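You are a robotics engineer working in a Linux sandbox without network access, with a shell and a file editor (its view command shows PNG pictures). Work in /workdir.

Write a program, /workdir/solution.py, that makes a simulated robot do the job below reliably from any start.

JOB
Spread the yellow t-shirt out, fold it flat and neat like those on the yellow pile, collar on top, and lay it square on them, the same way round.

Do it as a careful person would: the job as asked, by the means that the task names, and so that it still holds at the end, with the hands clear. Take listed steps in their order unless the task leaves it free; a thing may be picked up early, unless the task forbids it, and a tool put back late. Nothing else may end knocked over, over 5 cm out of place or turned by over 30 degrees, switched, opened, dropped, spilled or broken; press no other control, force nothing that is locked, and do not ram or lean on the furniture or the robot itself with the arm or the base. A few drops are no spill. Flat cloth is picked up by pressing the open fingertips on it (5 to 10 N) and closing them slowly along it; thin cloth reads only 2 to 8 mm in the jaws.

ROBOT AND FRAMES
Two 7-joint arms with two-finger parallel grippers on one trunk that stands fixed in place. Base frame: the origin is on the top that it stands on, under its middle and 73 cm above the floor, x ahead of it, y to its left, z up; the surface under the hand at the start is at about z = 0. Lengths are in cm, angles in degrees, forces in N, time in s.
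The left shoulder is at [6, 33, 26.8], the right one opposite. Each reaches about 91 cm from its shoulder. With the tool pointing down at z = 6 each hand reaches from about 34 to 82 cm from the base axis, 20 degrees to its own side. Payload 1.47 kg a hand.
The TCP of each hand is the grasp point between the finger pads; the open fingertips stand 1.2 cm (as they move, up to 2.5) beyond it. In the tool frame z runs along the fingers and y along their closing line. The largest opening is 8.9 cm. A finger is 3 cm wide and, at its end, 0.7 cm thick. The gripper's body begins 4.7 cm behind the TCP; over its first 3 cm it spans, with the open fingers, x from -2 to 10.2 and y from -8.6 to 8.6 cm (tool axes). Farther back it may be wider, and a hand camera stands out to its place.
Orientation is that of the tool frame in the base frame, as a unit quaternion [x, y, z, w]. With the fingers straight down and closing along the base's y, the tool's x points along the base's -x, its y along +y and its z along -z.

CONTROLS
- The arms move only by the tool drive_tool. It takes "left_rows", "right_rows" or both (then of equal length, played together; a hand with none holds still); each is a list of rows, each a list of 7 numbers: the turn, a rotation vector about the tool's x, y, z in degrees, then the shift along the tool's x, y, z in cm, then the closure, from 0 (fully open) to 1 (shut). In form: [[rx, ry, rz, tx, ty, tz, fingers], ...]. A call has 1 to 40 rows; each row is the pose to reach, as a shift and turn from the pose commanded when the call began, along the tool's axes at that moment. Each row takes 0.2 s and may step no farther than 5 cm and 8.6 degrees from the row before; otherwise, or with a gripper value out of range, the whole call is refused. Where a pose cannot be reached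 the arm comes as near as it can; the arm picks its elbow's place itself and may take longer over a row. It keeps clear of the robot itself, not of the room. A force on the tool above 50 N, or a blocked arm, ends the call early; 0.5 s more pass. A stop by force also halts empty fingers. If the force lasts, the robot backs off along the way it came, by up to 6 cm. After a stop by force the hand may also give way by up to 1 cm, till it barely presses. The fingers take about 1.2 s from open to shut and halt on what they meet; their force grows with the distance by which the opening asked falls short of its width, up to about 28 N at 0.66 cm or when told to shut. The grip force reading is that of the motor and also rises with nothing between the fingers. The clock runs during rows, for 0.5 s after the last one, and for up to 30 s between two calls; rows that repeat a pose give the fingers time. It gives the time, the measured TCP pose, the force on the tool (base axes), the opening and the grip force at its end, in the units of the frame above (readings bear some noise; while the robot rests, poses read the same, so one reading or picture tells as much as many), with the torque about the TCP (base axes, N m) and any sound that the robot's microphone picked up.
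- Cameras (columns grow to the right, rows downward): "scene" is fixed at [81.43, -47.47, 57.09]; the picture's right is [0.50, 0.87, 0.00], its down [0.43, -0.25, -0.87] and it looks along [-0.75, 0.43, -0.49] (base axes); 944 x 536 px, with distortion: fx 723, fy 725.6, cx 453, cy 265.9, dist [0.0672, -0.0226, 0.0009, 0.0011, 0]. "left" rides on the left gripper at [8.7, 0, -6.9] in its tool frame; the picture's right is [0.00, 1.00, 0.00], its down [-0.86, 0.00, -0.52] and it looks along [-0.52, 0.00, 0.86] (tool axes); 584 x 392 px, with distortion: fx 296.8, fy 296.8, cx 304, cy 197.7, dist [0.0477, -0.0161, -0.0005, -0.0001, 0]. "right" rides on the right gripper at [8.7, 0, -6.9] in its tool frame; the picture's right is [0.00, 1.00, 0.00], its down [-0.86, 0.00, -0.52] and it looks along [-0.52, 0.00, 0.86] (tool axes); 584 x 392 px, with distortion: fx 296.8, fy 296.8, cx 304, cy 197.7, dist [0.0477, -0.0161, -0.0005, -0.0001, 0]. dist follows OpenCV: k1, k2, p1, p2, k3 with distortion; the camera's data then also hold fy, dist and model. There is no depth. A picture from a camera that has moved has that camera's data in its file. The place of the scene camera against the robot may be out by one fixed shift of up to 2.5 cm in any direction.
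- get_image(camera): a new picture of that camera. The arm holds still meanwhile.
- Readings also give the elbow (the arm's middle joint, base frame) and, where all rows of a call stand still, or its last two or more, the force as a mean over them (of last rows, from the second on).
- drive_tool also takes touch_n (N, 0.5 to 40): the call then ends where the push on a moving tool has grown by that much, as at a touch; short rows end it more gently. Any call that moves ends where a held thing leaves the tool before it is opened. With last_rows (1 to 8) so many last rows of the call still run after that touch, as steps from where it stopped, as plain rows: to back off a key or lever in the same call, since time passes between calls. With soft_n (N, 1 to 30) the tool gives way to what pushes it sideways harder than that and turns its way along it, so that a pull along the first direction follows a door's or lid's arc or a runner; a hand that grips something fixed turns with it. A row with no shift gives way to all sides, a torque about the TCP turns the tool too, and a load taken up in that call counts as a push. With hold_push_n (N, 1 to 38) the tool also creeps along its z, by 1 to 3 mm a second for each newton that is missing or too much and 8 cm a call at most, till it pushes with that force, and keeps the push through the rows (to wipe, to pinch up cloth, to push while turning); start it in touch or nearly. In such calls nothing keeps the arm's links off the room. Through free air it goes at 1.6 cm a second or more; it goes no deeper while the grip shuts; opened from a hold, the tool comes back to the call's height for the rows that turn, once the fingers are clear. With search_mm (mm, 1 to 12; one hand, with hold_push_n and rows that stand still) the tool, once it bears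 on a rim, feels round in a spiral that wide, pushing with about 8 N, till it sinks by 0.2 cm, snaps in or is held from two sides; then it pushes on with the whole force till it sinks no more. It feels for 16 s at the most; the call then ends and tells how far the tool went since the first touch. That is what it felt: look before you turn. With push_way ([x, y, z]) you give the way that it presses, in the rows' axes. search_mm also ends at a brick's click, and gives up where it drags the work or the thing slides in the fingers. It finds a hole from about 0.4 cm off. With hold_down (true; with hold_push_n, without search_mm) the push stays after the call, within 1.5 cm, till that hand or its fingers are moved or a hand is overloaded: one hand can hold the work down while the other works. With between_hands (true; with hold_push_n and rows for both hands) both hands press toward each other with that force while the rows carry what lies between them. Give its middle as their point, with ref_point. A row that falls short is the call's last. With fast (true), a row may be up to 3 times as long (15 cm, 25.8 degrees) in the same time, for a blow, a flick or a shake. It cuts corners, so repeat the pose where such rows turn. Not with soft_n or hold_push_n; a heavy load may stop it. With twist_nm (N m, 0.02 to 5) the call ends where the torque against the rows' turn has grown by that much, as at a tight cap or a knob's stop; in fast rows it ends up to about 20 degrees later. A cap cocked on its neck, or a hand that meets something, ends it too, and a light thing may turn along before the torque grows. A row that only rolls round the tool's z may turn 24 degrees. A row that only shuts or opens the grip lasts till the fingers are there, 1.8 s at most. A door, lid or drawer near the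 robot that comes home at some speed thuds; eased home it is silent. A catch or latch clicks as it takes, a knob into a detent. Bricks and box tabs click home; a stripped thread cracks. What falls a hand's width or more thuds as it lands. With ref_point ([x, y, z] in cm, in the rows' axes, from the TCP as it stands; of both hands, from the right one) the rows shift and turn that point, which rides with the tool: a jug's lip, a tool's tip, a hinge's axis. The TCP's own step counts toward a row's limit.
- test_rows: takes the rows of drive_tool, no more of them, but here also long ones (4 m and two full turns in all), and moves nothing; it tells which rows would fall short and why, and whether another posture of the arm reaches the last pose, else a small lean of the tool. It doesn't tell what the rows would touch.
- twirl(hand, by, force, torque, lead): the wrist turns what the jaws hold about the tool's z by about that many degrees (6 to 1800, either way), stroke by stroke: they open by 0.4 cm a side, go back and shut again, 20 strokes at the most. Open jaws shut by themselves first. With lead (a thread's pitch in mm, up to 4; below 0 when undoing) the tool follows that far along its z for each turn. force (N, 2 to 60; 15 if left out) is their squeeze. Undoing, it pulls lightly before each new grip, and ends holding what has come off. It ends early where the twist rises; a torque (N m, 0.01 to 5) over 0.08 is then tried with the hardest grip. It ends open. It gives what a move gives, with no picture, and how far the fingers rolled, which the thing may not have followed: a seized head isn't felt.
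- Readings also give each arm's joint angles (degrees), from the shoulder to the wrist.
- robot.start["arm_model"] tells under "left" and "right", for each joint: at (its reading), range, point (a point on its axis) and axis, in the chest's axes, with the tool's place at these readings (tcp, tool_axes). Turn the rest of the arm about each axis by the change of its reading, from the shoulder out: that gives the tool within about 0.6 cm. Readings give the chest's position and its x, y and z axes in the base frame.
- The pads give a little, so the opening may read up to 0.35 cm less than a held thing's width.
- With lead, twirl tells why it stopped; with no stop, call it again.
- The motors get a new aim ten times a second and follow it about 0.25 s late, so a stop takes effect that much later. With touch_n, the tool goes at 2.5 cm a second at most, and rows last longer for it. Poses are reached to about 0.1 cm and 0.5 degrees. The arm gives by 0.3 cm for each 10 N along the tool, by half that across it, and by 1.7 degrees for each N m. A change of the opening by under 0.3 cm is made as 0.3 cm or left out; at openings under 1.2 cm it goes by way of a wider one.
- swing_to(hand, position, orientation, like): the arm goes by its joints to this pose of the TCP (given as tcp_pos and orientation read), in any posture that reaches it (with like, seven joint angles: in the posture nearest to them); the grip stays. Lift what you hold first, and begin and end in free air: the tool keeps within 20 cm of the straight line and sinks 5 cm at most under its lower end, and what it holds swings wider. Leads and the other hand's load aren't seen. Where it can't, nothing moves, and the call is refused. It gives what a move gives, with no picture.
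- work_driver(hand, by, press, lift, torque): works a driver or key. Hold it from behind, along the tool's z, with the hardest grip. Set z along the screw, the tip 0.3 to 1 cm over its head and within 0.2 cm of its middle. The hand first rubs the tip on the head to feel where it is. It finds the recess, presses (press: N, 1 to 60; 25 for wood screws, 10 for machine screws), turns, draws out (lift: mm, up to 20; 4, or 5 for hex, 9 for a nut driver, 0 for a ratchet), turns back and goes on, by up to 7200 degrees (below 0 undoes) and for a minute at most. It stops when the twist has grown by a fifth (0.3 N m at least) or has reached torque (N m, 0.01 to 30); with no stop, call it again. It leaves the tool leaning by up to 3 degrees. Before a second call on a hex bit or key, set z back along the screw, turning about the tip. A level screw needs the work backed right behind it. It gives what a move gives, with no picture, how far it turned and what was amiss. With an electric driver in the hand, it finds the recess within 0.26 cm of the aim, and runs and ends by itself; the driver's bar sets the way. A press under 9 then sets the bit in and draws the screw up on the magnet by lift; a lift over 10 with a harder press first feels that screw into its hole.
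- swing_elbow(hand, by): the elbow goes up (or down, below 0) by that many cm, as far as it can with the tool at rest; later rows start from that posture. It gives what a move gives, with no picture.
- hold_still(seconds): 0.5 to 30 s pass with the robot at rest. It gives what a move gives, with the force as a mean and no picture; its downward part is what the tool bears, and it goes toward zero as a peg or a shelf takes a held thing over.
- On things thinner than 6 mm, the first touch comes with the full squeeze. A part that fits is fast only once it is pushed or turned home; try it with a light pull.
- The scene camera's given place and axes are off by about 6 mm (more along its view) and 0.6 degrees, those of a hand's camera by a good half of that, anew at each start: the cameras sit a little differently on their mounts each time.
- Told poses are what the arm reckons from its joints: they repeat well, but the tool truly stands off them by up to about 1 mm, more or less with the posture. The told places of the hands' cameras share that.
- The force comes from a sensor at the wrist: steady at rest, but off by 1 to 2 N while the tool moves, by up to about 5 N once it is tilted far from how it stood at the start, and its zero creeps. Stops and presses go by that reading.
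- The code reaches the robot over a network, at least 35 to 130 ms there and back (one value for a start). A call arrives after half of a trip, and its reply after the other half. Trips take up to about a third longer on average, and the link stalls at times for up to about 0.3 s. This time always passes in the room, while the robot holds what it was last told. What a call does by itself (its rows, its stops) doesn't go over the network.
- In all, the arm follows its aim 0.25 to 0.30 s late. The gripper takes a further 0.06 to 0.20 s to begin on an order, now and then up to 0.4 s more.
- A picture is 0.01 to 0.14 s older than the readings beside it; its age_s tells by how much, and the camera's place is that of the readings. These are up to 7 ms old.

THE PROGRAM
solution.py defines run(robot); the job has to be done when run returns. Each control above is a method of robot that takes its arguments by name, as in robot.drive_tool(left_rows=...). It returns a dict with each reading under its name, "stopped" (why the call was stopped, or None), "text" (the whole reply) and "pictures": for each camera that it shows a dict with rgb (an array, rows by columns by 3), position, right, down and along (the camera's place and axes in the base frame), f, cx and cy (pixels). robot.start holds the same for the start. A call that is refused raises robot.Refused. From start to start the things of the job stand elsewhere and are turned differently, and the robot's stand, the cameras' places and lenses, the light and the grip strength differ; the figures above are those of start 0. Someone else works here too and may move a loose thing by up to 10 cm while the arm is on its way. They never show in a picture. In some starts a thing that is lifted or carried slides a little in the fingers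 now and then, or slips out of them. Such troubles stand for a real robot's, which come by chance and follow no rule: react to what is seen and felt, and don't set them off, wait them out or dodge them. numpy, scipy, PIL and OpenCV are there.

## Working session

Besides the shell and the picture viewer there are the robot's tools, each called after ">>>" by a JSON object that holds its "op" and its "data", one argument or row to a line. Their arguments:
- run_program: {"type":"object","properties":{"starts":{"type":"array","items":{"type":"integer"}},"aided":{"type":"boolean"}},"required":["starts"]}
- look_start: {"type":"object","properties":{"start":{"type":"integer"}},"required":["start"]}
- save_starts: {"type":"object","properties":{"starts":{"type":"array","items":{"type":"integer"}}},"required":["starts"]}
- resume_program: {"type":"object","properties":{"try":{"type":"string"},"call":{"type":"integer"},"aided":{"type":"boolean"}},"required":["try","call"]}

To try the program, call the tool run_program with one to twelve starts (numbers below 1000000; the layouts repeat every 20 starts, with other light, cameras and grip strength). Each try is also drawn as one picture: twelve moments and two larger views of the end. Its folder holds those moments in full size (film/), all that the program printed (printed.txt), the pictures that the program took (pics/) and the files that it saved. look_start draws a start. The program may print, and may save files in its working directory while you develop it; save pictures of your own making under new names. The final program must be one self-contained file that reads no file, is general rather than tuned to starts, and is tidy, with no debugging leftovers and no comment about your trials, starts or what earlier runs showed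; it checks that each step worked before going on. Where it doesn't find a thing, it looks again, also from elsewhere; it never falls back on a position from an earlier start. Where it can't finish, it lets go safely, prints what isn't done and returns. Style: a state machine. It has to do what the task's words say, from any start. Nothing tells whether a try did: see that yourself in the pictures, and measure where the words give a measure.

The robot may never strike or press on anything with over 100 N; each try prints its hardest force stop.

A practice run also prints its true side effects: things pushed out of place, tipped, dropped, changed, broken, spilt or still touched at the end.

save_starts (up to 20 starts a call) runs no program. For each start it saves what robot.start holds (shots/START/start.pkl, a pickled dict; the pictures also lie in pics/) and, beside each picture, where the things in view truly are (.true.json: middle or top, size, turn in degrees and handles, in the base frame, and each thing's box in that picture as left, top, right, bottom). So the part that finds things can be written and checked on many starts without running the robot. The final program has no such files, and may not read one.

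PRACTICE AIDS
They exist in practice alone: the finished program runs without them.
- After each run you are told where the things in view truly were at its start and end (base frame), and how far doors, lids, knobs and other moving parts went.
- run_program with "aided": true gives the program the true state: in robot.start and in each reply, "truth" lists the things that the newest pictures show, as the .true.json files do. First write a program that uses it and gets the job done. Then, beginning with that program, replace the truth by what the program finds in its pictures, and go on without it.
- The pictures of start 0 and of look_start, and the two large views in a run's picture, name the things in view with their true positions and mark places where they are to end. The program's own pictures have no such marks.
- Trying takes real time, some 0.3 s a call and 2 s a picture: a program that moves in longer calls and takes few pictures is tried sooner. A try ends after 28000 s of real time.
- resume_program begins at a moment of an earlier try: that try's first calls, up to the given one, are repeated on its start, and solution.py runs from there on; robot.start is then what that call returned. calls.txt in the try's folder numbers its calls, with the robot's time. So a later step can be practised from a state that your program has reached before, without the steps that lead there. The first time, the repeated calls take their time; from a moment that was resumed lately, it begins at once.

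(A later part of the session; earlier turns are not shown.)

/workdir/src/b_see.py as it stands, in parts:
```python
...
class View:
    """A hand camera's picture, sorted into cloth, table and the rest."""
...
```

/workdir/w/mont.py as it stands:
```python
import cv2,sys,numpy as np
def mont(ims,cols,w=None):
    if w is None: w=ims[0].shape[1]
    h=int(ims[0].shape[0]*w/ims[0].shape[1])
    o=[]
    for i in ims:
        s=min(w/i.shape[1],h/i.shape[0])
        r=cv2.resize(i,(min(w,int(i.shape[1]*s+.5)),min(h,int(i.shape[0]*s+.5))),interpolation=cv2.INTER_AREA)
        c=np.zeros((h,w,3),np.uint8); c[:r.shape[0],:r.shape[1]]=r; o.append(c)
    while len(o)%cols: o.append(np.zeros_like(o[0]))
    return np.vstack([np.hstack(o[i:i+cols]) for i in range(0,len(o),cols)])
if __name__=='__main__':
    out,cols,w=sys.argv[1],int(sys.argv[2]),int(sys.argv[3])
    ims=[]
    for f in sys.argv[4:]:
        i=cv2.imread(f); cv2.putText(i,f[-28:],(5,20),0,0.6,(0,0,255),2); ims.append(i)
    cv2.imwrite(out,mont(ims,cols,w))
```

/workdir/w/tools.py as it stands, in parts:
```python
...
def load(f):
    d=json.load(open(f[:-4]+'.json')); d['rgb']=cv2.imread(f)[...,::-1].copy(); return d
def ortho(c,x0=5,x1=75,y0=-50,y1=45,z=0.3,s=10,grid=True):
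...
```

```bash
cd /workdir && cat w/e6.py w/dbg.py w/mk.sh w/o.py; cat w/mock2.py
```

```text
class Job:
    def __init__(self,robot):
        self.hands=Hands(robot); self.table=Table([*self.hands.shoulder.values(),(0,0)])
    def look(self):
        H,T=self.hands,self.table
        H.go({h:[H.raised(h),H.survey_pose(h)] for h in HANDS},**QUICK)
        T.see([H.view(h) for h in HANDS])
        self.fit=F=Fit(T.shirt,SHIRT)
        print('LOOK',F.origin.round(1),round(F.angle),'share',round(F.share,2),'area',round(area(T.shirt)/SHIRT_AREA,2),'print',T.map.shows_print(T.shirt))
    def take_tip(self,h):
        H,T=self.hands,self.table; o=OTHER[h]
        tip=sharpest_tip(T.shirt,lambda p:np.abs(np.linalg.norm(p-H.shoulder[h],axis=1)-47)<25); out=pointing(T.shirt,tip)
        spot=tip-1.8*direction(out)
        H.go({o:H.waiting_pose(o)},**QUICK)
        H.pinch({h:(spot,out+H.camera_side(h,[(spot,out)]))},layers=2)
    def trail(self,h):
        H,T=self.hands,self.table; o=OTHER[h]; s=SIDE[h]
        x=T.far_edge-13
        ys=np.arange(0,38)*s; ye=ys[np.argmax(np.cumprod(sample(T.room_to_things,np.c_[ys*0+x,ys])>9)*np.abs(ys))]
        end=np.array([x,ye]); start=np.array([min(x-3,50),np.clip(ye-s*52,-17,17)])
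        top=H.reach(h,start,54,s*30); low=H.reach(h,end,10,s*80)
        H.go({h:[H.raised(h),top,2,low],o:[H.raised(o,22),H.waiting_pose(o)]}); H.check_hold([h])
        H.go({o:H.overlook(o,(x-17,ye-s*44),48)},**QUICK)
        M=Map([H.view(o)],0.5); m=T.cloth_near(M,end-[4,s*25],T.room_to_pile<1.5)
        ol=outline(m&grow(M.yellow,1)); tip=ol[np.argmax(np.linalg.norm(ol-end,axis=1))]; out=pointing(m,tip); print('tail',tip,round(out),end)
        spot=tip-2.2*direction(out)
        if np.linalg.norm(spot-end)<23: raise Trouble('short tail')
        out=near_angle(out,-s*90)
        off=H.camera_side(o,[(spot,out),((30,-s*20),-s*90)])
        H.pinch({o:(spot,out+off)})
        return {h:s*90,o:-s*90+off}
    def pair(self,frame,span,z,yaws):
        H=self.hands
        return {h:H.reach(h,frame.at([0,SIDE[h]*span/2]),z,yaws[h]+frame.angle) for h in HANDS}
    def lay_across(self,yaws):
        H,T=self.hands,self.table
        span=H.span()-2
        mid=(H.now('left')[:2]+H.now('right')[:2])/2
        f=Frame((T.far_edge-36,np.clip(mid[1],-8,4)),0)
        a=self.pair(f,span,42,yaws)
        H.go({h:[H.raised(h,10),a[h],1] for h in HANDS})
        span=H.stretch(56); print('span',span)
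        if VAR['shake']:
            P=lambda dx,sp,z:self.pair(Frame(f.at([dx,0]),0),sp,z,yaws)
            a,b=P(0,span-1,40),P(8,span-3,49)
            H.go({h:[a[h],b[h],a[h],b[h],a[h],b[h],a[h],2] for h in HANDS},step=14.5,turn=25,fast=True)
            span=H.stretch(56); print('span',span)
        H.robot.get_image(camera='scene')
        box=cover_points([[2,-span/2-3],[2,span/2+3],[-24,span/2+2],[-30,span/2-10],[-30,10-span/2],[-24,-span/2-2]])
        g=T.best_place(lambda at,ang:np.minimum(T.room(at(box),-2,1).min(1),4)-0.02*abs(ang)-0.03*np.abs(at([0,0])[:,0,1]),range(-15,16,5))
        print('place',g.origin,g.angle,T.room(g.at(box)).min())
        s=Frame((max(g.origin[0]-42,24),np.clip(g.origin[1],-6,3)),0)
        a=self.pair(s,span,33,yaws); b=self.pair(g,span,3.2,yaws)
        H.go({h:[a[h],1,b[h]] for h in HANDS}); H.check_hold(HANDS); H.let_go(HANDS); self.line=g,span
    def work_place(self):
        H,T=self.hands,self.table
        rim=cover_points(SHIRT)
        def worth(at,ang):
            near=np.linalg.norm(at([-20.4,-14.5])[:,0]-H.shoulder['right'],axis=-1)
            return np.minimum(T.room(at(rim),-1,-1).min(1),3.5)+0.6*np.minimum(near-21,0)-0.02*abs(ang)+0.03*np.minimum(at([0,0])[:,0,1],0)
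        return T.best_place(worth,range(-10,21,5))
    def corner(self,ab,out):
        F,T=self.fit,self.table
        d=direction(F.angle+out); guess=F.at(ab); ol=outline(T.shirt); ol=ol[np.linalg.norm(ol-guess,axis=1)<7]
        if not len(ol): raise Trouble('no corner')
        return ol[np.argmax(ol@d)]
    def side_lay(self,sleeve,hem):
        H,T=self.hands,self.table
        g=self.work_place(); print('work',g.origin,g.angle,T.room(g.at(SHIRT)).min())
        tips={'right':sleeve,'left':hem}; line=heading(hem-sleeve)-90
        goal={'right':g.at([10.0,-23.0]),'left':g.at([-20.4,-14.5])}; fin={'right':g.angle-80,'left':g.angle+225}
        endline=near_angle(heading(goal['left']-goal['right'])-90,90)
        spots,yaws,offs={}, {},{}
        for h in HANDS:
            out=near_angle(pointing(T.shirt,tips[h]),line+SIDE[h]*90); spot=tips[h]-2.2*direction(out)
            offs[h]=H.camera_side(h,[(spot,out),(goal[h],fin[h])]); spots[h]=(spot,out+offs[h]); yaws[h]=fin[h]+offs[h]
        print('side',spots,yaws,line)
        H.pinch(spots)
        span=min(H.span()-1,29)
        mid=Frame((44,g.origin[1]+10),40)
        a=self.pair(mid,span,51,{h:SIDE[h]*90+offs[h] for h in HANDS})
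        for h in HANDS: a[h][3]=(spots[h][1]+yaws[h])/2
        H.go({h:[H.raised(h,10),a[h],1] for h in HANDS})
        span=H.stretch(VAR['cap']); print('span',span); H.robot.get_image(camera='scene')
        centre=(goal['left']+goal['right'])/2
        b=self.pair(Frame(centre,endline),span,3.0,{h:yaws[h]-endline for h in HANDS})
        a=self.pair(Frame(centre+[0,47],endline+8),span,45,{h:yaws[h]-endline-8 for h in HANDS})
        a['right']=H.reach('right',a['right'][:2],45+VAR['tilt']/2,a['right'][3]); a['left'][2]-=VAR['tilt']/2
        a0={h:changed(a[h],z=a[h][2]+4) for h in HANDS}
        H.go({h:[a0[h],1,a[h],b[h]] for h in HANDS}); H.check_hold(HANDS); H.let_go(HANDS)
def run(robot):
    global VAR
    robot=Spy(robot); sid=IDS[tuple(robot.start['right_tcp_pos'])]; VAR=VARS[sid]; print('start',sid,VAR)
    J=Job(robot); H=J.hands; T=J.table
    try:
        J.look()
        J.take_tip('right'); J.trail('right'); H.let_go(['right'])
        J.lay_across(J.trail('left')); J.look()
        g,span=J.line; ol=outline(T.shirt); L=g.local(ol)
        apex=ol[np.argmin(L[:,0])]; A=ol[np.argmax(L@[.5,.87])]; print('apex',apex,A)
        if not 24<np.linalg.norm(apex-A)<40: raise Trouble('no side')
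        J.side_lay(apex,A); J.look()
        F=J.fit
        if F.share>.4:
            s=1 if T.map.shows_print(T.shirt) else -1
            J.side_lay(J.corner([10.5,s*25.1],s*80),J.corner([-22,s*16.15],s*135)); J.look()
    except Trouble as e: print('TROUBLE',e)
V=lambda s,c,t:dict(shake=s,cap=c,tilt=t)
VARS={0:V(1,33,4),1:V(1,36,4),2:V(0,33,0),3:V(1,36,0),4:V(1,33,4),5:V(0,36,8),11:V(1,33,8),14:V(1,36,4)}
import time
T0=time.time()
class Spy:
    def __init__(s,r):
        s.r=r; s.start=r.start; s.Refused=r.Refused; s.truth=r.start.get('truth'); s.n=0
    def __getattr__(s,name):
        f=getattr(s.r,name)
        def g(**kw):
            L=f(**kw); s.n+=1
            if name=='get_image':
                t=''
                if L.get('truth'):
                    s.truth=L['truth']
                    for x in L['truth']:
                        if x['name']=='yellow t-shirt': t=f"own {x['own_corners']} neck {x['neck']} open {x['lies_open']} top {x['top_z']}"
                print(f"  #{s.n} pic {kw['camera']} {t}",flush=True)
            elif name!='test_rows':
                n=len(kw.get('left_rows') or kw.get('right_rows') or [])
                notes=[l for l in L['text'].split('\n') if not l.startswith(('clock','left_','right_','chest','left joints','right joints'))]
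                print(f"  #{s.n} {name[:5]}{n} t={L['clock']} R={time.time()-T0:.0f}",*[f"|{h[0]} {L[h+'_tcp_pos']} F{L[h+'_ft_force']} w{L[h+'_grip_width']} q3={L[h+'_joint angles'][2]:.0f} q7={L[h+'_joint angles'][6]:.0f}" for h in HANDS],*notes,flush=True)
            return L
        return g
import builtins
_LOG=open('log.txt','w')
def print(*a,**k):
    builtins.print(*a,file=_LOG,flush=True)
#!/bin/bash
cd /workdir; (cat src/[a-y]_*.py; echo -n "IDS="; cat w/ids.txt; cat w/dbg.py "$@") > solution.py; python3 -m py_compile solution.py; date
from tools import *
run=sys.argv[1]; ims=[]
for a in sys.argv[3:]:
    s,k=a.split(':'); fs=[f for f in sorted(glob.glob(f'/workdir/runs/{run}_start{s}/pics/*_right.png'))]
    for i in k.split(','):
        im=ortho(View(load(fs[int(i)])),12,76,-46,34,0.3,6); cv2.putText(im,f'{s}:{os.path.basename(fs[int(i)])}',(30,35),0,.5,(0,0,255),1); ims.append(im)
cv2.imwrite('/workdir/w/m.png',mont(ims,int(sys.argv[2]),450))
import sys,json,os,numpy as np,cv2
sys.path.insert(0,'/workdir/w')
from mock import Mock,Refused,Cam,Rot
from scipy.spatial import Delaunay
G={}; exec(compile(open('/workdir/solution.py').read(),'solution.py','exec'),G)
SH=G['SHIRT']; PK=G['PACKET']
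class Cloth:
    def __init__(s):
        rim=np.vstack([np.linspace(a,b,max(1,int(round(np.linalg.norm(b-a)/2.4))),endpoint=False) for a,b in zip(SH,np.roll(SH,-1,0))])
        P=SH.astype(np.float32); ins=lambda p:cv2.pointPolygonTest(P,(float(p[0]),float(p[1])),True)
        g=[(a,b+1.2*(i%2)) for i,a in enumerate(np.arange(-22,22,2.1)) for b in np.arange(-26.4,26,2.4)]
        s.uv=np.vstack([rim,[p for p in g if ins(p)>1.2]])
        s.tri=np.array([t for t in Delaunay(s.uv).simplices if ins(s.uv[t].mean(0))>0.1])
        E={};
        for t in s.tri:
            for i in range(3): E.setdefault(tuple(sorted((t[i],t[(i+1)%3]))),[]).append(t[(i+2)%3])
        def col(L):
            B=[]
            for e in L:
                for b,u in B:
                    if e[0] not in u and e[1] not in u: b.append(e); u.update(e); break
                else: B.append(([e],set(e)))
            return [(np.array(b)[:,0],np.array(b)[:,1],np.linalg.norm(s.uv[np.array(b)[:,0]]-s.uv[np.array(b)[:,1]],axis=1)) for b,u in B]
        s.B=col(list(E)); s.bend=np.array([v for v in E.values() if len(v)==2]); s.bl=np.linalg.norm(s.uv[s.bend[:,0]]-s.uv[s.bend[:,1]],axis=1)
        s.x=np.c_[s.uv,0*s.uv[:,0]]; s.v=0*s.x; s.grip={}; s.land=np.zeros(len(s.x)); s.t=0; s.floor=lambda p:0*p[:,0]
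    def step(s,P0,P1,n=40):
        if not s.grip and np.abs(s.v).max()<.5: return
        dt=.2/n
        for k in range(n):
            s.t+=dt; old=s.x.copy(); s.v[:,2]-=981*dt; s.v*=.975; x=s.x+s.v*dt; w=np.ones(len(x))
            for h,(idx,off) in s.grip.items(): x[idx]=P0[h]+(P1[h]-P0[h])*(k+1)/n+off; w[idx]=1e-6
            for it in range(2):
              for i,j,l in s.B:
                d=x[j]-x[i]; L=np.sqrt((d*d).sum(1))+1e-9; c=d*((L-l)/L/(w[i]+w[j])*(w[i]+w[j]>.5)*np.where(L>l,1,.3))[:,None]; x[i]+=c*w[i,None]; x[j]-=c*w[j,None]
            d=x[s.bend[:,1]]-x[s.bend[:,0]]; L=np.linalg.norm(d,axis=1)+1e-9; c=d*((L-s.bl)/L*.03)[:,None]
            dx=np.zeros_like(x); np.add.at(dx,s.bend[:,0],c); np.add.at(dx,s.bend[:,1],-c); x+=dx*w[:,None]
            for h,(idx,off) in s.grip.items():
                d=x-x[idx[0]]; L=np.linalg.norm(d,axis=1)+1e-9; m=np.linalg.norm(s.uv-s.uv[idx[0]],axis=1)*1.03+1; x-=d*(np.maximum(L-m,0)/L*w)[:,None]
            f=s.floor(x); pen=f-x[:,2]; hit=(pen>0)&(w>.5); x[hit,2]=f[hit]
            t=(x-old)[:,:2]; tl=np.linalg.norm(t,axis=1)+1e-9; x[:,:2]-=t*(np.minimum(1,.8*np.minimum(pen,.06)/tl)*hit)[:,None]
            s.v=np.clip((x-old)/dt,-150,150); s.v[hit,2]=np.minimum(s.v[hit,2],0); s.x=x; s.land[x[:,2]>f+1.0]=s.t
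class M2(Mock):
    def __init__(s,sid,init='heap'):
        super().__init__(sid); s.c=c=Cloth(); s.n=0
        T={t['name']:t for t in sorted(s.things,key=lambda t:t['centre'][2])}
        for f in ('left','right'):
            for t in json.load(open(f'/workdir/shots/{sid}/pics/000_{f}.true.json'))['things']: T.setdefault(t['name'],t)
        s.T=T; p=T['folded yellow t-shirt']; s.pile=G['Frame'](p['centre'][:2],p['yaw']+90); s.cand=np.array(T['gift candle']['centre'][:2])
        c.floor=lambda x:np.clip(4+2*np.minimum(11-abs(s.pile.local(x[:,:2])[:,0]),9-abs(s.pile.local(x[:,:2])[:,1])),0,4)-np.clip(3*(x[:,0]-s.cand[0]-16),0,60)
        o=np.array(T['yellow t-shirt']['centre'][:2]); a,b=c.uv.T
        if init=='heap':
            s.heap=1
            tri=lambda u,p:abs((u+p/2)%(2*p)-p)-p/2
            c.x=np.c_[o[0]-tri(a-4,17)*-1*np.sign(tri(18,17))+np.maximum(a-19,0)*(b>0)*1.5,o[1]+tri(b,18),0*a+.1]
        else:
            c.x=np.c_[G['Frame'](init[:2],init[2]).at(c.uv*[1,init[3]]),0*a]
    def setp(s,h,p,r,fresh=False):
        super().setp(h,p,r,fresh)
    def check(s):
        super().check(); c=s.c
        P={h:np.array(s.S[h+'_tcp_pos'])+Rot.from_quat(s.S[h+'_orientation']).apply([0,0,2.2]) for h in s.kin}; P0=getattr(s,'P',P); s.P=P
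        for h in P:
            w=s.S[h+'_grip_width']; fl=c.floor(P[h][None])[0]
            s.S[h+'_ft_force']=[0,0,7. if P[h][2]<fl+.75 and fl>=0 else 0.]
            if w>1: c.grip.pop(h,None); s.__dict__['sh'+h]=False
            elif not s.__dict__.get('sh'+h):
                s.__dict__['sh'+h]=True; d=np.linalg.norm(c.x-P[h],axis=1); idx=np.argsort(d)[:(d<1.9).sum()]
                if len(idx) and getattr(s,'heap',0): s.heap=0; idx=np.argsort(np.linalg.norm(c.uv-[21,4.8],axis=1))[:3]; c.x[idx]=P[h]+(c.x[idx]-c.x[idx[0]])
                if len(idx): c.grip[h]=(idx,(c.x[idx]-P[h])*[.5,.5,0]); print('   grip',h,c.uv[idx[0]].round(),len(idx))
            if w<1 and h not in c.grip: s.S[h+'_grip_width']=0.0
        c.step(P0,P)
        for k in (0,9,18):
            if (np.linalg.norm(c.x-[s.cand[0]-k,s.cand[1],1],axis=1)<3.3).any() and c.grip: print('   !!cloth at obstacle',k)
    def taut(s):
        g=s.c.grip
        return len(g)==2 and np.linalg.norm(s.P['left']-s.P['right'])>np.linalg.norm(s.c.uv[g['left'][0][0]]-s.c.uv[g['right'][0][0]])
    def drive_tool(s,**kw):
        o=super().drive_tool(**kw); s.check(); s.check(); return o
    def get_image(s,camera):
        d=dict(s.start['pictures'][camera]); c=s.c
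        if camera!='scene':
            r=Rot.from_quat(s.S[camera+'_orientation'])
            d.update(position=np.array(s.S[camera+'_tcp_pos'])+r.apply([8.7,0,-6.9]),right=r.apply([0,1,0]),down=r.apply([-.857,0,-.516]),along=r.apply([-.516,0,.857]))
        cam=Cam(d); im=np.zeros_like(d['rgb']); im[:]=(170,120,80); V=G['View'](d)
        def fill(P,z,col):
            P=np.array(P,float); Q=np.vstack([np.linspace(a,b,20) for a,b in zip(P,np.roll(P,-1,0))])
            cv2.fillPoly(im,[np.clip(V.project(np.c_[Q,np.full(len(Q),z)]),-5000,5000).round().astype(np.int32)],col)
        cx,cy=s.cand; ring=lambda r,a1=6.3:r*np.c_[np.cos(np.arange(0,a1,.3)-1.5),np.sin(np.arange(0,a1,.3)-1.5)]
        fill([(cx-66,cy-36),(cx+16,cy-36),(cx+16,cy+84),(cx-66,cy+84)],0,(110,150,200))
        for k in (0,9,18): fill(s.cand-[k,0]+ring(3),1,(200,110,60))
        fill(s.pile.at(PK),4,(225,195,70)); cols=((7.5,(230,90,60)),(5.5,(120,200,60)),(3.8,(140,90,200)),(2,(225,195,70)))
        for r,col in cols: fill(s.pile.at(ring(r,3.2)+[-8.5,0]),4,col)
        px=np.clip(V.project(c.x),-5000,5000).round().astype(np.int32); X=c.x[c.tri]; nz=np.cross(X[:,1]-X[:,0],X[:,2]-X[:,0])[:,2]
        U=c.uv[c.tri]; u1,u2=U[:,1]-U[:,0],U[:,2]-U[:,0]; sg=np.sign(u1[:,0]*u2[:,1]-u1[:,1]*u2[:,0])
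        for i in np.argsort(c.land[c.tri].mean(1)):
            col=(225,195,70) if nz[i]*sg[i]>0 else (205,180,60); m=U[i].mean(0)
            if nz[i]*sg[i]>0 and m[0]>2:
                for r,k in cols:
                    if np.linalg.norm(m-[2.4,0])<r: col=k
            cv2.fillConvexPoly(im,px[c.tri[i]],col)
        d['rgb']=im; s.n+=1
        if camera!='scene': cv2.imwrite(f'/tmp/mock/{s.n:03d}.png',V.onto(im,.3)[30:330,40:460,::-1])
        o=s.out(); o['pictures']={camera:d}; return o
if __name__=='__main__':
    os.system('rm -rf /tmp/mock; mkdir /tmp/mock'); G['print']=lambda *a,**k:None if str(a[0]).startswith('  #') and not os.environ.get('V') else print(*a)
    init=eval(os.environ.get('INIT',"'heap'"))
    for sid in map(int,sys.argv[1:]):
        m=M2(sid,init); G['run'](m); print('clock',m.S['clock'])
```

```bash
cd /workdir && sed -i "s/line=heading(hem-sleeve)-90$/line=near_angle(heading(hem-sleeve)-90,30)/" w/e6.py && grep -n "line=near" w/e6.py && w/mk.sh w/e6.py && cd w && timeout 500 python3 mock2.py 0 2>&1 | tail -30
```

```text
70:        tips={'right':sleeve,'left':hem}; line=near_angle(heading(hem-sleeve)-90,30)
72:        endline=near_angle(heading(goal['left']-goal['right'])-90,90)
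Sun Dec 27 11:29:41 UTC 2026
start 0 {'shake': 1, 'cap': 33, 'tilt': 4}
LOOK [37.5 -6.3] 91 share 0.19 area 0.18 print True
   grip right [20.  5.] 3
tail [57. 14.] 85 [ 59. -32.]
   grip left [-20. -13.] 2
tail [ 53.   -11.75] -84 [59. 37.]
   grip right [10. 23.] 5
span 46.400000000000006
span 46.120000000000005
place [ 65. -10.] 0.0 2.6634502
LOOK [ 60.7 -10.8] -128 share 0.52 area 0.61 print True
apex [34.75 -4.  ] [63.75 14.75]
work [47. -3.] 0.0 2.5734496
side {'left': (array([62.60929273, 12.86883363]), -121.23190954851697), 'right': (array([36.64745062, -5.1134097 ]), -30.404089073913184)} {'left': 45.0, 'right': 100.0} -57.11524180245786
   grip left [-20. -16.] 2
   grip right [ 10. -23.] 3
span 29.012265931995174
LOOK [43.7 -2.2] 1 share 0.78 area 0.96 print True
work [47. -3.] 0.0 2.5734496
side {'left': (array([23.0725353 ,  9.76778042]), -34.062700436677915), 'right': (array([54.00083818, 18.93148445]), 70.09094787558405)} {'left': 45.0, 'right': -80.0} 106.62075691389202
   grip left [-20.  13.] 3
   grip right [10. 25.] 3
span 32.19270222337055
LOOK [44.6 -3.4] 2 share 0.94 area 0.99 print False
clock 80.1
```

>>> {"op": "run_program", "data": {
  "starts": [0,1,2,3,4,5,11,14],
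  "aided": true
}}

```text
start 0: the program ran to its end; ended at 116 s after 45 calls; force stops 0; side effects: none; picture: runs/009_start0/film.png
truly, at the start (base frame, cm): yellow t-shirt middle [29.6, -20.0, 2.8], its own corners (two of the hem, then the upper outer ends) [[25.3, -22.8, 0.2], [27.6, -17.1, 0.2], [23.9, -14.9, 1.0], [30.8, -26.7, 0.1]], the middle of its top edge [35.6, -18.2, 1.5], 21% lying open; candle tin lid middle [38.0, -44.0, 0.7], turned -90.0 degrees; gift candle tin middle [47.0, -44.0, 2.3], turned -90.0 degrees; gift candle middle [56.0, -44.0, 1.8], turned -90.0 degrees; leaf cloth middle [28.4, -61.2, 2.1], its own corners [[18.5, -60.0, 1.0], [27.3, -57.9, 0.1], [43.9, -54.9, 1.0], [28.4, -72.2, 0.2]], 28% lying open; folded yellow t-shirt middle [30.4, 26.4, 3.1], turned -82.0 degrees; folded yellow t-shirt middle [30.6, 26.1, 1.0], turned -84.0 degrees; pink gift tray middle [58.0, -62.5, 1.5], turned -90.0 degrees
truly, at the end (base frame, cm): yellow t-shirt middle [47.7, -7.9, 0.5], its own corners (two of the hem, then the upper outer ends) [[28.1, 8.7, 0.2], [25.4, -17.3, 1.4], [51.4, -25.8, 0.1], [62.2, 13.8, 0.3]], the middle of its top edge [65.8, -12.1, 0.2], 82% lying open; folded yellow t-shirt middle [30.4, 26.4, 3.1], turned -82.0 degrees; folded yellow t-shirt middle [30.6, 26.1, 1.0], turned -84.0 degrees

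start 1: the program ran to its end; ended at 111 s after 42 calls; force stops 0; side effects: none; picture: runs/009_start1/film.png
truly, at the start (base frame, cm): yellow t-shirt middle [32.7, -11.2, 2.8], its own corners (two of the hem, then the upper outer ends) [[29.2, -15.0, 0.2], [30.1, -8.9, 0.2], [25.9, -7.7, 1.0], [35.5, -17.6, 0.1]], the middle of its top edge [38.1, -8.1, 1.5], 20% lying open; gift candle tin middle [42.0, -39.0, 2.3], turned -90.0 degrees; gift candle middle [51.0, -39.0, 1.8], turned -90.0 degrees; candle tin lid middle [33.0, -39.0, 0.7], turned -90.0 degrees; pink gift tray middle [53.0, -57.5, 1.5], turned -90.0 degrees; leaf cloth middle [23.4, -56.2, 2.1], its own corners [[13.5, -55.0, 1.0], [22.3, -52.9, 0.1], [38.9, -49.9, 1.0], [23.4, -67.2, 0.2]], 28% lying open; folded yellow t-shirt middle [27.1, 23.4, 3.1], turned -83.0 degrees; folded yellow t-shirt middle [27.3, 23.0, 1.0], turned -85.0 degrees
truly, at the end (base frame, cm): yellow t-shirt middle [49.2, -11.8, 0.9], its own corners (two of the hem, then the upper outer ends) [[54.0, -27.0, 1.6], [27.4, -24.2, 0.2], [53.5, -28.1, 0.1], [61.0, 7.3, 0.6]], the middle of its top edge [61.0, -4.3, 0.2], 47% lying open; gift candle tin middle [42.0, -39.0, 2.3], turned -90.0 degrees; gift candle middle [51.0, -39.0, 1.8], turned -90.0 degrees; candle tin lid middle [33.0, -39.0, 0.7], turned -90.0 degrees; folded yellow t-shirt middle [27.1, 23.4, 3.1], turned -83.0 degrees; folded yellow t-shirt middle [27.3, 23.0, 1.0], turned -85.0 degrees

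start 2: the program ran to its end; ended at 129 s after 45 calls; force stops 0; side effects: none; picture: runs/009_start2/film.png
truly, at the start (base frame, cm): yellow t-shirt middle [34.2, -12.3, 2.8], its own corners (two of the hem, then the upper outer ends) [[30.3, -15.7, 0.2], [31.8, -9.7, 0.2], [27.8, -8.0, 1.0], [36.2, -18.9, 0.1]], the middle of its top edge [39.9, -9.8, 1.5], 20% lying open; candle tin lid middle [38.0, -44.0, 0.7], turned -90.0 degrees; gift candle tin middle [47.0, -44.0, 2.3], turned -90.0 degrees; gift candle middle [56.0, -44.0, 1.8], turned -90.0 degrees; folded yellow t-shirt middle [28.5, 24.1, 3.1], turned -69.0 degrees; folded yellow t-shirt middle [28.7, 23.4, 1.0], turned -72.0 degrees
truly, at the end (base frame, cm): yellow t-shirt middle [46.7, -5.7, 0.5], its own corners (two of the hem, then the upper outer ends) [[54.9, -30.6, 1.3], [29.4, -23.5, 0.2], [28.0, 10.8, 1.2], [62.2, -1.7, 0.1]], the middle of its top edge [52.7, 12.2, 0.7], 85% lying open; folded yellow t-shirt middle [28.5, 24.1, 3.1], turned -69.0 degrees; folded yellow t-shirt middle [28.7, 23.4, 1.0], turned -72.0 degrees

start 3: the program ran to its end; ended at 89 s after 35 calls; force stops 0; side effects: print tee is still touched; picture: runs/009_start3/film.png
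truly, at the start (base frame, cm): yellow t-shirt middle [29.9, -13.6, 2.8], its own corners (two of the hem, then the upper outer ends) [[25.7, -16.5, 0.2], [27.9, -10.7, 0.2], [24.1, -8.6, 1.0], [31.2, -20.3, 0.1]], the middle of its top edge [35.9, -11.8, 1.5], 20% lying open; candle tin lid middle [38.0, -44.0, 0.7], turned -90.0 degrees; gift candle tin middle [47.0, -44.0, 2.3], turned -90.0 degrees; gift candle middle [56.0, -44.0, 1.8], turned -90.0 degrees; leaf cloth middle [28.4, -61.2, 2.1], its own corners [[18.4, -60.0, 1.0], [27.3, -57.9, 0.1], [43.9, -54.9, 1.0], [28.4, -72.2, 0.2]], 28% lying open; folded yellow t-shirt middle [28.8, 19.9, 3.1], turned -94.0 degrees; folded yellow t-shirt middle [28.6, 18.6, 1.0], turned -97.0 degrees; pink gift tray middle [58.0, -62.5, 1.5], turned -90.0 degrees
truly, at the end (base frame, cm): yellow t-shirt middle [59.5, -15.8, 0.7], its own corners (two of the hem, then the upper outer ends) [[49.6, -7.1, 2.2], [67.6, 9.4, 0.4], [44.9, -5.0, 0.1], [63.9, -32.1, 0.5]], the middle of its top edge [53.6, -29.3, 0.2], 52% lying open; folded yellow t-shirt middle [28.6, 18.6, 1.0], turned -97.0 degrees; folded yellow t-shirt middle [28.8, 19.9, 3.1], turned -94.0 degrees; gift candle tin middle [47.0, -44.0, 2.3], turned -90.0 degrees; gift candle middle [56.0, -44.0, 1.8], turned -90.0 degrees

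start 4: the program ran to its end; ended at 102 s after 39 calls; force stops 0; side effects: print tee is still touched; picture: runs/009_start4/film.png
truly, at the start (base frame, cm): yellow t-shirt middle [27.0, -12.8, 2.8], its own corners (two of the hem, then the upper outer ends) [[23.3, -16.4, 0.2], [24.5, -10.4, 0.2], [20.4, -9.0, 1.0], [29.5, -19.3, 0.1]], the middle of its top edge [32.5, -10.0, 1.5], 20% lying open; gift candle middle [46.0, -44.0, 1.8], turned -90.0 degrees; gift candle tin middle [37.0, -44.0, 2.3], turned -90.0 degrees; candle tin lid middle [28.0, -44.0, 0.7], turned -90.0 degrees; pink gift tray middle [48.0, -62.5, 1.5], turned -90.0 degrees; folded yellow t-shirt middle [22.7, 15.5, 3.1], turned -101.0 degrees; folded yellow t-shirt middle [22.3, 14.4, 1.0], turned -104.0 degrees; leaf cloth middle [18.4, -61.2, 2.1], its own corners [[8.5, -60.0, 1.0], [17.3, -57.9, 0.1], [33.9, -54.9, 1.0], [18.4, -72.2, 0.2]], 28% lying open
truly, at the end (base frame, cm): yellow t-shirt middle [40.4, -12.3, 2.1], its own corners (two of the hem, then the upper outer ends) [[29.4, -6.4, 3.3], [22.9, -31.6, 7.4], [56.4, -28.2, 7.2], [42.3, 13.8, 1.1]], the middle of its top edge [57.1, -7.1, 0.2], 67% lying open; candle tin lid middle [28.0, -44.0, 0.7], turned -90.0 degrees; gift candle middle [46.0, -44.0, 1.8], turned -90.0 degrees; gift candle tin middle [37.0, -44.0, 2.3], turned -90.0 degrees; leaf cloth middle [18.4, -61.2, 2.1], its own corners [[8.5, -60.0, 1.0], [17.3, -57.9, 0.1], [33.9, -54.9, 1.0], [18.4, -72.2, 0.2]], 28% lying open; pink gift tray middle [48.0, -62.5, 1.5], turned -90.0 degrees

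start 5: the program ran to its end; ended at 109 s after 42 calls; force stops 0; side effects: none; picture: runs/009_start5/film.png
truly, at the start (base frame, cm): yellow t-shirt middle [36.3, -20.3, 2.8], its own corners (two of the hem, then the upper outer ends) [[32.6, -23.9, 0.2], [33.8, -17.9, 0.2], [29.7, -16.4, 1.0], [38.7, -26.8, 0.1]], the middle of its top edge [41.9, -17.5, 1.5], 20% lying open; candle tin lid middle [38.0, -44.0, 0.7], turned -90.0 degrees; gift candle tin middle [47.0, -44.0, 2.3], turned -90.0 degrees; leaf cloth middle [28.4, -61.2, 2.1], its own corners [[18.5, -60.0, 1.0], [27.3, -57.9, 0.1], [43.9, -54.9, 1.0], [28.4, -72.2, 0.2]], 28% lying open; gift candle middle [56.0, -44.0, 1.8], turned -90.0 degrees; pink gift tray middle [58.0, -62.5, 1.5], turned -90.0 degrees; folded yellow t-shirt middle [29.0, 24.8, 3.1], turned -94.0 degrees; folded yellow t-shirt middle [28.8, 23.6, 1.0], turned -96.0 degrees
truly, at the end (base frame, cm): yellow t-shirt middle [43.9, -9.2, 0.5], its own corners (two of the hem, then the upper outer ends) [[26.9, -19.8, 1.1], [21.3, -4.9, 0.2], [48.0, 16.5, 0.8], [59.3, -30.7, 0.5]], the middle of its top edge [61.8, -4.6, 0.2], 83% lying open

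start 11: the program ran to its end; ended at 151 s after 57 calls; force stops 0; side effects: none; picture: runs/009_start11/film.png
truly, at the start (base frame, cm): yellow t-shirt middle [35.0, -16.5, 2.8], its own corners (two of the hem, then the upper outer ends) [[31.3, -20.1, 0.2], [32.5, -14.1, 0.2], [28.4, -12.6, 1.0], [37.4, -23.0, 0.1]], the middle of its top edge [40.5, -13.7, 1.5], 20% lying open; gift candle tin middle [47.0, -44.0, 2.3], turned -90.0 degrees; candle tin lid middle [38.0, -44.0, 0.7], turned -90.0 degrees; gift candle middle [56.0, -44.0, 1.8], turned -90.0 degrees; leaf cloth middle [28.4, -61.2, 2.1], its own corners [[18.4, -60.0, 1.0], [27.3, -57.9, 0.1], [43.9, -54.9, 1.0], [28.4, -72.2, 0.2]], 28% lying open; pink gift tray middle [58.0, -62.5, 1.5], turned -90.0 degrees; folded yellow t-shirt middle [28.4, 25.9, 3.1], turned -102.0 degrees
truly, at the end (base frame, cm): yellow t-shirt middle [45.1, -6.3, 0.7], its own corners (two of the hem, then the upper outer ends) [[24.7, -19.1, 1.9], [25.7, 5.5, 0.9], [51.6, 17.0, 0.1], [56.8, -29.3, 1.1]], the middle of its top edge [60.4, -4.1, 0.2], 77% lying open

start 14: the program ran to its end; ended at 109 s after 39 calls; force stops 0; side effects: print tee is still touched; picture: runs/009_start14/film.png
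truly, at the start (base frame, cm): yellow t-shirt middle [30.4, -2.8, 2.8], its own corners (two of the hem, then the upper outer ends) [[26.2, -5.7, 0.2], [28.4, 0.1, 0.2], [24.6, 2.2, 1.0], [31.8, -9.5, 0.1]], the middle of its top edge [36.4, -0.9, 1.6], 20% lying open; folded yellow t-shirt middle [29.4, 37.8, 3.1], turned -90.0 degrees; candle tin lid middle [38.0, -34.0, 0.7], turned -90.0 degrees; folded yellow t-shirt middle [29.3, 36.9, 1.0], turned -93.0 degrees; gift candle tin middle [47.0, -34.0, 2.3], turned -90.0 degrees; gift candle middle [56.0, -34.0, 1.8], turned -90.0 degrees
truly, at the end (base frame, cm): yellow t-shirt middle [46.8, 38.9, 37.4], its own corners (two of the hem, then the upper outer ends) [[44.2, 33.9, 46.4], [28.9, 37.7, 40.3], [62.0, 34.4, 49.3], [55.0, 44.1, 18.8]], the middle of its top edge [60.1, 38.9, 27.9], 17% lying open; folded yellow t-shirt middle [29.4, 37.8, 3.1], turned -90.0 degrees
```

```bash
cd /workdir && for s in 0 1 2 3 4 5 11 14; do echo "== $s"; grep -v "^  #.*drive" runs/009_start$s/log.txt | cut -c1-200 | grep -v "pic " ; ls runs/009_start$s/pics | tr '\n' ' '; echo; done; cat w/tools.py
```

```text
== 0
start 0 {'shake': 1, 'cap': 33, 'tilt': 4}
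LOOK [ 44.6 -22.4] -38 share 0.17 area 0.22 print False
tail [53.25 -0.5 ] 87 [ 59.25 -32.  ]
tail [47.25 -7.  ] -132 [59.25 37.  ]
span 50.690872006599385
span 52.120114323383696
place [ 66. -10.] 0.0 0.6503885
LOOK [ 64.6 -13.2] -149 share 0.51 area 0.63 print False
apex [42. -7.] [71.25 10.75]
work [47. -3.] 0.0 2.7742248
side {'left': (array([70.27631115,  8.77720249]), -116.26898485495869), 'right': (array([44.1999852 , -7.00806911]), -0.21014862882003627)} {'left': 45.0, 'right': 100.0} -58.7490489834193
span 32.12651970676525
LOOK [46.6 -7.5] -10 share 0.49 area 0.86 print True
work [47. -3.] 0.0 2.7742248
side {'left': (array([30.24926857,  7.9391085 ]), -55.39960982015998), 'right': (array([60.75674705, 13.42935395]), 70.25453332044185)} {'left': 45.0, 'right': -80.0} 100.03312055433116
TROUBLE a move was cut short: out of reach
000_left.json 000_left.png 000_right.json 000_right.png 000_scene.json 000_scene.png 002_left.json 002_left.png 003_right.json 003_right.png 013_left.json 013_left.png 023_right.json 023_right.png 034_scene.json 034_scene.png 041_left.json 041_left.png 042_right.json 042_right.png 050_scene.json 050_scene.png 057_left.json 057_left.png 058_right.json 058_right.png 
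== 1
start 1 {'shake': 1, 'cap': 36, 'tilt': 4}
LOOK [ 22.8 -23.5] 2 share 0.17 area 0.21 print False
tail [47.75  0.5 ] 109 [ 54.75 -28.  ]
tail [42.25 -4.75] -121 [54.75 37.  ]
span 49.15171868915023
span 50.58030556545962
place [63. -8.] 0.0 -1.1821312
LOOK [ 63.5 -13. ] -55 share 0.27 area 0.51 print False
apex [41.75 -3.5 ] [66.75 14.5 ]
work [42. -5.] 10.0 2.4613185
side {'left': (array([65.31075472, 12.83609705]), -130.85919925437753), 'right': (array([43.94154524, -3.69269012]), -5.024770633645119)} {'left': 55.0, 'right': 110.0} -54.24611274556325
span 27.558859285944493
TROUBLE a move was cut short: out of reach
000_left.json 000_left.png 000_right.json 000_right.png 000_scene.json 000_scene.png 002_left.json 002_left.png 003_right.json 003_right.png 013_left.json 013_left.png 024_right.json 024_right.png 034_scene.json 034_scene.png 041_left.json 041_left.png 042_right.json 042_right.png 050_scene.json 050_scene.png 
== 2
start 2 {'shake': 0, 'cap': 33, 'tilt': 0}
LOOK [ 22.7 -23. ] -4 share 0.18 area 0.22 print False
tail [50.   -0.25] 100 [ 58.5 -33. ]
tail [49.75 -7.25] -88 [58.5 37. ]
span 49.26056431963188
place [ 65. -10.] 0.0 1.6423935
LOOK [ 64.4 -13.7] -63 share 0.47 area 0.61 print False
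apex [40.75 -2.25] [67. 13.]
work [47. -7.] 0.0 2.625
side {'left': (array([66.31915542, 10.90800319]), -108.02758293451487), 'right': (array([42.8657782 , -2.85289518]), -15.905006947008559)} {'left': 45.0, 'right': 100.0} -59.845452082083824
span 28.198920669569755
LOOK [45.7 -7. ] 73 share 0.59 area 0.91 print False
work [47. -7.] 0.0 2.625
side {'left': (array([ 54.1423956 , -29.72403981]), -67.05668896168697), 'right': (array([65.04226915, -5.99636165]), -27.142122677921293)} {'left': -135.0, 'right': -80.0} 154.1336432059055
TROUBLE a move was cut short: out of reach
000_left.json 000_left.png 000_right.json 000_right.png 000_scene.json 000_scene.png 002_left.json 002_left.png 003_right.json 003_right.png 013_left.json 013_left.png 024_right.json 024_right.png 033_scene.json 033_scene.png 040_left.json 040_left.png 041_right.json 041_right.png 052_scene.json 052_scene.png 059_left.json 059_left.png 060_right.json 060_right.png 
== 3
start 3 {'shake': 1, 'cap': 36, 'tilt': 0}
LOOK [43.9 -7.7] 50 share 0.17 area 0.21 print False
tail [53.  -1.5] 93 [ 59. -32.]
tail [47.  -4.5] -114 [59. 37.]
span 48.75239953826656
span 49.94001970831308
place [ 66. -11.] 0.0 0.88090485
LOOK [ 65.7 -10.6] -158 share 0.3 area 0.55 print False
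apex [43.75 -4.5 ] [71.25 16.25]
work [ 47. -10.] 0.0 3.125
side {'left': (array([71.25, 14.05]), -90.0), 'right': (array([45.56943389, -5.73679437]), -34.206642365346596)} {'left': 45.0, 'right': 100.0} -52.96378706071877
TROUBLE the left hand holds no cloth
000_left.json 000_left.png 000_right.json 000_right.png 000_scene.json 000_scene.png 002_left.json 002_left.png 003_right.json 003_right.png 013_left.json 013_left.png 024_right.json 024_right.png 035_scene.json 035_scene.png 042_left.json 042_left.png 043_right.json 043_right.png 
== 4
start 4 {'shake': 1, 'cap': 33, 'tilt': 4}
LOOK [ 16.8 -24.3] 1 share 0.17 area 0.22 print False
tail [44.   -0.75] 79 [ 49. -33.]
tail [41.5 -9.5] -122 [49. 37.]
span 52.100590733941715
span 53.340115441325025
place [ 59. -11.] 0.0 -2.1201134
LOOK [57.3 -6.7] -136 share 0.48 area 0.61 print False
apex [32.25  3.  ] [60.5 18.5]
work [ 38. -16.] 20.0 1.7929647
side {'left': (array([59.49155188, 16.54474237]), -117.28297632816776), 'right': (array([34.19354119,  1.96915198]), -27.94133585636675)} {'left': 65.0, 'right': 120.0} -61.24763157278565
span 32.027398617618175
TROUBLE a move was cut short: out of reach
000_left.json 000_left.png 000_right.json 000_right.png 000_scene.json 000_scene.png 002_left.json 002_left.png 003_right.json 003_right.png 013_left.json 013_left.png 024_right.json 024_right.png 035_scene.json 035_scene.png 042_left.json 042_left.png 043_right.json 043_right.png 051_scene.json 051_scene.png 
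== 5
start 5 {'shake': 0, 'cap': 36, 'tilt': 8}
LOOK [ 49.4 -12.6] 62 share 0.17 area 0.21 print False
tail [50.   8.5] 103 [ 58.75 -32.  ]
tail [46.5 -3. ] -137 [58.75 37.  ]
span 43.690152843073044
place [64. -9.] 0.0 2.0531795
LOOK [56.9 -8.1] -131 share 0.25 area 0.57 print False
apex [ 43.75 -13.  ] [66. 14.]
work [47. -5.] 0.0 2.875
side {'left': (array([64.45447421, 12.43432122]), -134.62886880338075), 'right': (array([ 45.94232745, -13.18357653]), -4.786547784726935)} {'left': 45.0, 'right': 100.0} -39.49105030178393
span 34.84778955278994
LOOK [42.5 -9.1] 14 share 0.57 area 0.87 print False
TROUBLE no corner
000_left.json 000_left.png 000_right.json 000_right.png 000_scene.json 000_scene.png 002_left.json 002_left.png 003_right.json 003_right.png 013_left.json 013_left.png 024_right.json 024_right.png 032_scene.json 032_scene.png 039_left.json 039_left.png 040_right.json 040_right.png 049_scene.json 049_scene.png 056_left.json 056_left.png 057_right.json 057_right.png 
== 11
start 11 {'shake': 1, 'cap': 33, 'tilt': 8}
LOOK [ 24.6 -27.5] -2 share 0.18 area 0.22 print False
tail [48.5 10.5] 131 [ 58.75 -32.  ]
tail [49.5 -2.5] -128 [58.75 37.  ]
span 47.95150664338488
span 49.6800990490312
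place [65. -7.] 0.0 1.7054399
LOOK [62.5 -5.8] -144 share 0.44 area 0.64 print False
apex [39.25  6.75] [65.75 18.75]
work [47. -4.] 0.0 2.875
side {'left': (array([65.25470722, 16.60647835]), -103.01070388142875), 'right': (array([41.15000169,  5.64094924]), -30.272554119366617)} {'left': 45.0, 'right': 100.0} -65.63754698468782
span 32.05282027467353
LOOK [43.3 -6. ] 7 share 0.59 area 0.86 print False
work [47. -4.] 0.0 2.875
side {'left': (array([ 27.20860907, -17.91172251]), 56.676350593958205), 'right': (array([ 56.35769761, -27.3958499 ]), -73.02492688753784)} {'left': 45.0, 'right': -80.0} 72.54079736437279
span 31.937078366891566
LOOK [41.3 -6.5] 9 share 0.44 area 0.8 print False
000_left.json 000_left.png 000_right.json 000_right.png 000_scene.json 000_scene.png 002_left.json 002_left.png 003_right.json 003_right.png 014_left.json 014_left.png 025_right.json 025_right.png 037_scene.json 037_scene.png 044_left.json 044_left.png 045_right.json 045_right.png 053_scene.json 053_scene.png 060_left.json 060_left.png 061_right.json 061_right.png 069_scene.json 069_scene.png 075_left.json 075_left.png 076_right.json 076_right.png 
== 14
start 14 {'shake': 1, 'cap': 36, 'tilt': 4}
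LOOK [ 18.1 -11.9] -11 share 0.17 area 0.21 print False
tail [54.25 14.25] 91 [ 59.75 -23.  ]
tail [55.25 -3.5 ] -89 [59.75 37.  ]
span 43.21054191895393
span 44.070059059466374
place [65.  0.] 0.0 3.934544
LOOK [58.5  2.1] -141 share 0.28 area 0.56 print False
apex [43.75 -1.5 ] [67.75 23.75]
work [48.  8.] 0.0 2.625
side {'left': (array([66.21857565, 22.17052558]), -134.1150958370173), 'right': (array([45.86499821, -2.10562577]), -15.978965625478452)} {'left': 45.0, 'right': 100.0} -43.54610453489113
span 35.20532877228037
TROUBLE a move was cut short: out of reach
000_left.json 000_left.png 000_right.json 000_right.png 000_scene.json 000_scene.png 002_left.json 002_left.png 003_right.json 003_right.png 013_left.json 013_left.png 024_right.json 024_right.png 036_scene.json 036_scene.png 043_left.json 043_left.png 044_right.json 044_right.png 053_scene.json 053_scene.png 
import json,glob,sys,pickle,os
import numpy as np, cv2
sys.path.insert(0,'/workdir/w')
from mont import mont
np.set_printoptions(precision=1,suppress=True,linewidth=200)
for f in sorted(glob.glob('/workdir/src/[a-y]_*.py')): exec(compile(open(f).read(),f,'exec'))
def load(f):
    d=json.load(open(f[:-4]+'.json')); d['rgb']=cv2.imread(f)[...,::-1].copy(); return d
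def ortho(c,x0=5,x1=75,y0=-50,y1=45,z=0.3,s=10,grid=True):
    X,Y=np.meshgrid(x1-np.arange(int((x1-x0)*s))/s,y1-np.arange(int((y1-y0)*s))/s,indexing='ij')
    uv=c.project(np.stack([X,Y,X*0+z],-1)).astype(np.float32)
    im=cv2.remap(c.rgb[...,::-1],uv[...,0],uv[...,1],cv2.INTER_CUBIC)
    if grid:
        for x in range(-20,100,10):
            for y in range(-80,80,10):
                p=(int((y1-y)*s),int((x1-x)*s)); cv2.drawMarker(im,p,(0,0,0),cv2.MARKER_CROSS,6)
            cv2.putText(im,str(x),(2,int((x1-x)*s)+4),0,.4,(0,0,255),1)
        for y in range(-80,80,10): cv2.putText(im,str(y),(int((y1-y)*s)-10,12),0,.4,(0,0,255),1)
    return im
def edge(im,m,col):
    c,_=cv2.findContours(m.astype(np.uint8),cv2.RETR_LIST,cv2.CHAIN_APPROX_NONE); cv2.drawContours(im,c,-1,col,1)
def classes(M):
    c=np.zeros(GRID.shape[:2]+(3,),np.uint8); c[M.seen]=90
    for m,col in ((M.bare,(120,60,0)),(M.yellow,(0,200,200)),(M.red,(0,0,255)),(M.green,(0,255,0)),(M.violet,(255,0,255))): c[m]=col
    return c
```

```bash
cd /workdir/w && cat > o.py <<'EOF'
from tools import *
# usage: o.py RUN COLS start[:i,j] ...   (all survey pictures of the right camera by default)
run=sys.argv[1]; ims=[]
for a in sys.argv[3:]:
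    s,_,k=a.partition(':'); fs=sorted(glob.glob(f'/workdir/runs/{run}_start{s}/pics/*_right.png'))
    if k: fs=[fs[int(i)] for i in k.split(',')]
    else: fs=[f for f in fs if load(f)['position'][2]>60][1:]
    for f in fs:
        im=ortho(View(load(f)),12,76,-46,34,0.3,6); cv2.putText(im,f'{s}:{os.path.basename(f)}',(30,35),0,.5,(0,0,255),1); ims.append(im)
cv2.imwrite('/workdir/w/m.png',mont(ims,int(sys.argv[2]),int(os.environ.get('W',450))))
EOF
python3 o.py 009 4 0 2 5 11 1 3 4 14; for s in 0 1 2 4 14; do tail -3 ../runs/009_start$s/log.txt | cut -c1-500; done
```

```text
side {'left': (array([30.24926857,  7.9391085 ]), -55.39960982015998), 'right': (array([60.75674705, 13.42935395]), 70.25453332044185)} {'left': 45.0, 'right': -80.0} 100.03312055433116
  #45 drive7 t=116.4 R=931 |l [29.67, 11.59, 20.85] F[-0.3, 0.0, 0.0] w4.81 q3=126 q7=48 |r [55.09, 9.82, 19.26] F[0.4, -0.2, -0.2] w4.84 q3=102 q7=-43 left hand out of reach, approached as far as the arm can: row 6 (row 6: the arm would meet the other arm; short by 1.7 cm and 2.0 degrees)
TROUBLE a move was cut short: out of reach
  #41 drive2 t=109.5 R=985 |l [26.52, -22.96, 12.12] F[-0.3, 0.0, 0.3] w4.03 q3=20 q7=132 |r [53.89, -26.06, 12.27] F[-0.8, 0.0, -0.4] w3.96 q3=114 q7=-121
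  #42 drive7 t=111.0 R=986 |l [26.6, -14.09, 21.46] F[-0.3, 0.0, -0.3] w5.64 q3=22 q7=119 |r [44.97, -19.9, 27.82] F[-0.6, 0.4, 0.2] w5.69 q3=53 q7=-81 left hand out of reach, approached as far as the arm can: row 3 (row 3: the arm would meet the other arm; short by 9.8 cm and 10.0 degrees)
TROUBLE a move was cut short: out of reach
side {'left': (array([ 54.1423956 , -29.72403981]), -67.05668896168697), 'right': (array([65.04226915, -5.99636165]), -27.142122677921293)} {'left': -135.0, 'right': -80.0} 154.1336432059055
  #45 drive8 t=128.8 R=955 |l [38.32, 2.84, 37.34] F[-0.1, -0.1, 0.2] w6.77 q3=4 q7=24 |r [43.31, -7.15, 37.04] F[0.4, -0.3, 0.3] w6.8 q3=55 q7=5 left hand out of reach, approached as far as the arm can: row 4 (row 4: the arm would meet the other arm; short by 0.9 cm and 1.0 degrees)
TROUBLE a move was cut short: out of reach
  #38 pic scene own [[45.8, 5.0, 29.5], [31.4, 7.5, 48.4], [54.3, -19.3, 48.3], [47.1, -5.4, 6.6]] neck [58.3, -16.6, 26.4] open 0.13 top 51.0
  #39 drive28 t=102.3 R=895 |l [23.62, -29.33, 9.45] F[0.4, 0.5, -0.4] w0.4 q3=21 q7=150 |r [55.57, -27.16, 9.29] F[-0.6, 0.3, -0.2] w0.32 q3=21 q7=-112 left hand out of reach, approached as far as the arm can: row 26 (row 26: the arm would meet the other arm; short by 1.1 cm and 0.0 degrees)
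TROUBLE a move was cut short: out of reach
  #38 pic scene own [[43.2, 15.1, 44.0], [34.0, 28.9, 43.6], [56.6, 4.7, 47.5], [56.8, 13.0, 21.8]] neck [56.9, 9.5, 26.3] open 0.15 top 50.8
  #39 drive27 t=108.7 R=1023 |l [25.33, 38.54, 46.95] F[1.9, -0.3, 0.0] w0.36 q3=158 q7=69 |r [59.83, 32.51, 50.93] F[-2.3, 0.8, -1.4] w0.41 q3=60 q7=-35 right hand out of reach, approached as far as the arm can: row 11 (row 11: the arm is stretched; short by 1.5 cm and 3.0 degrees)
TROUBLE a move was cut short: out of reach
```

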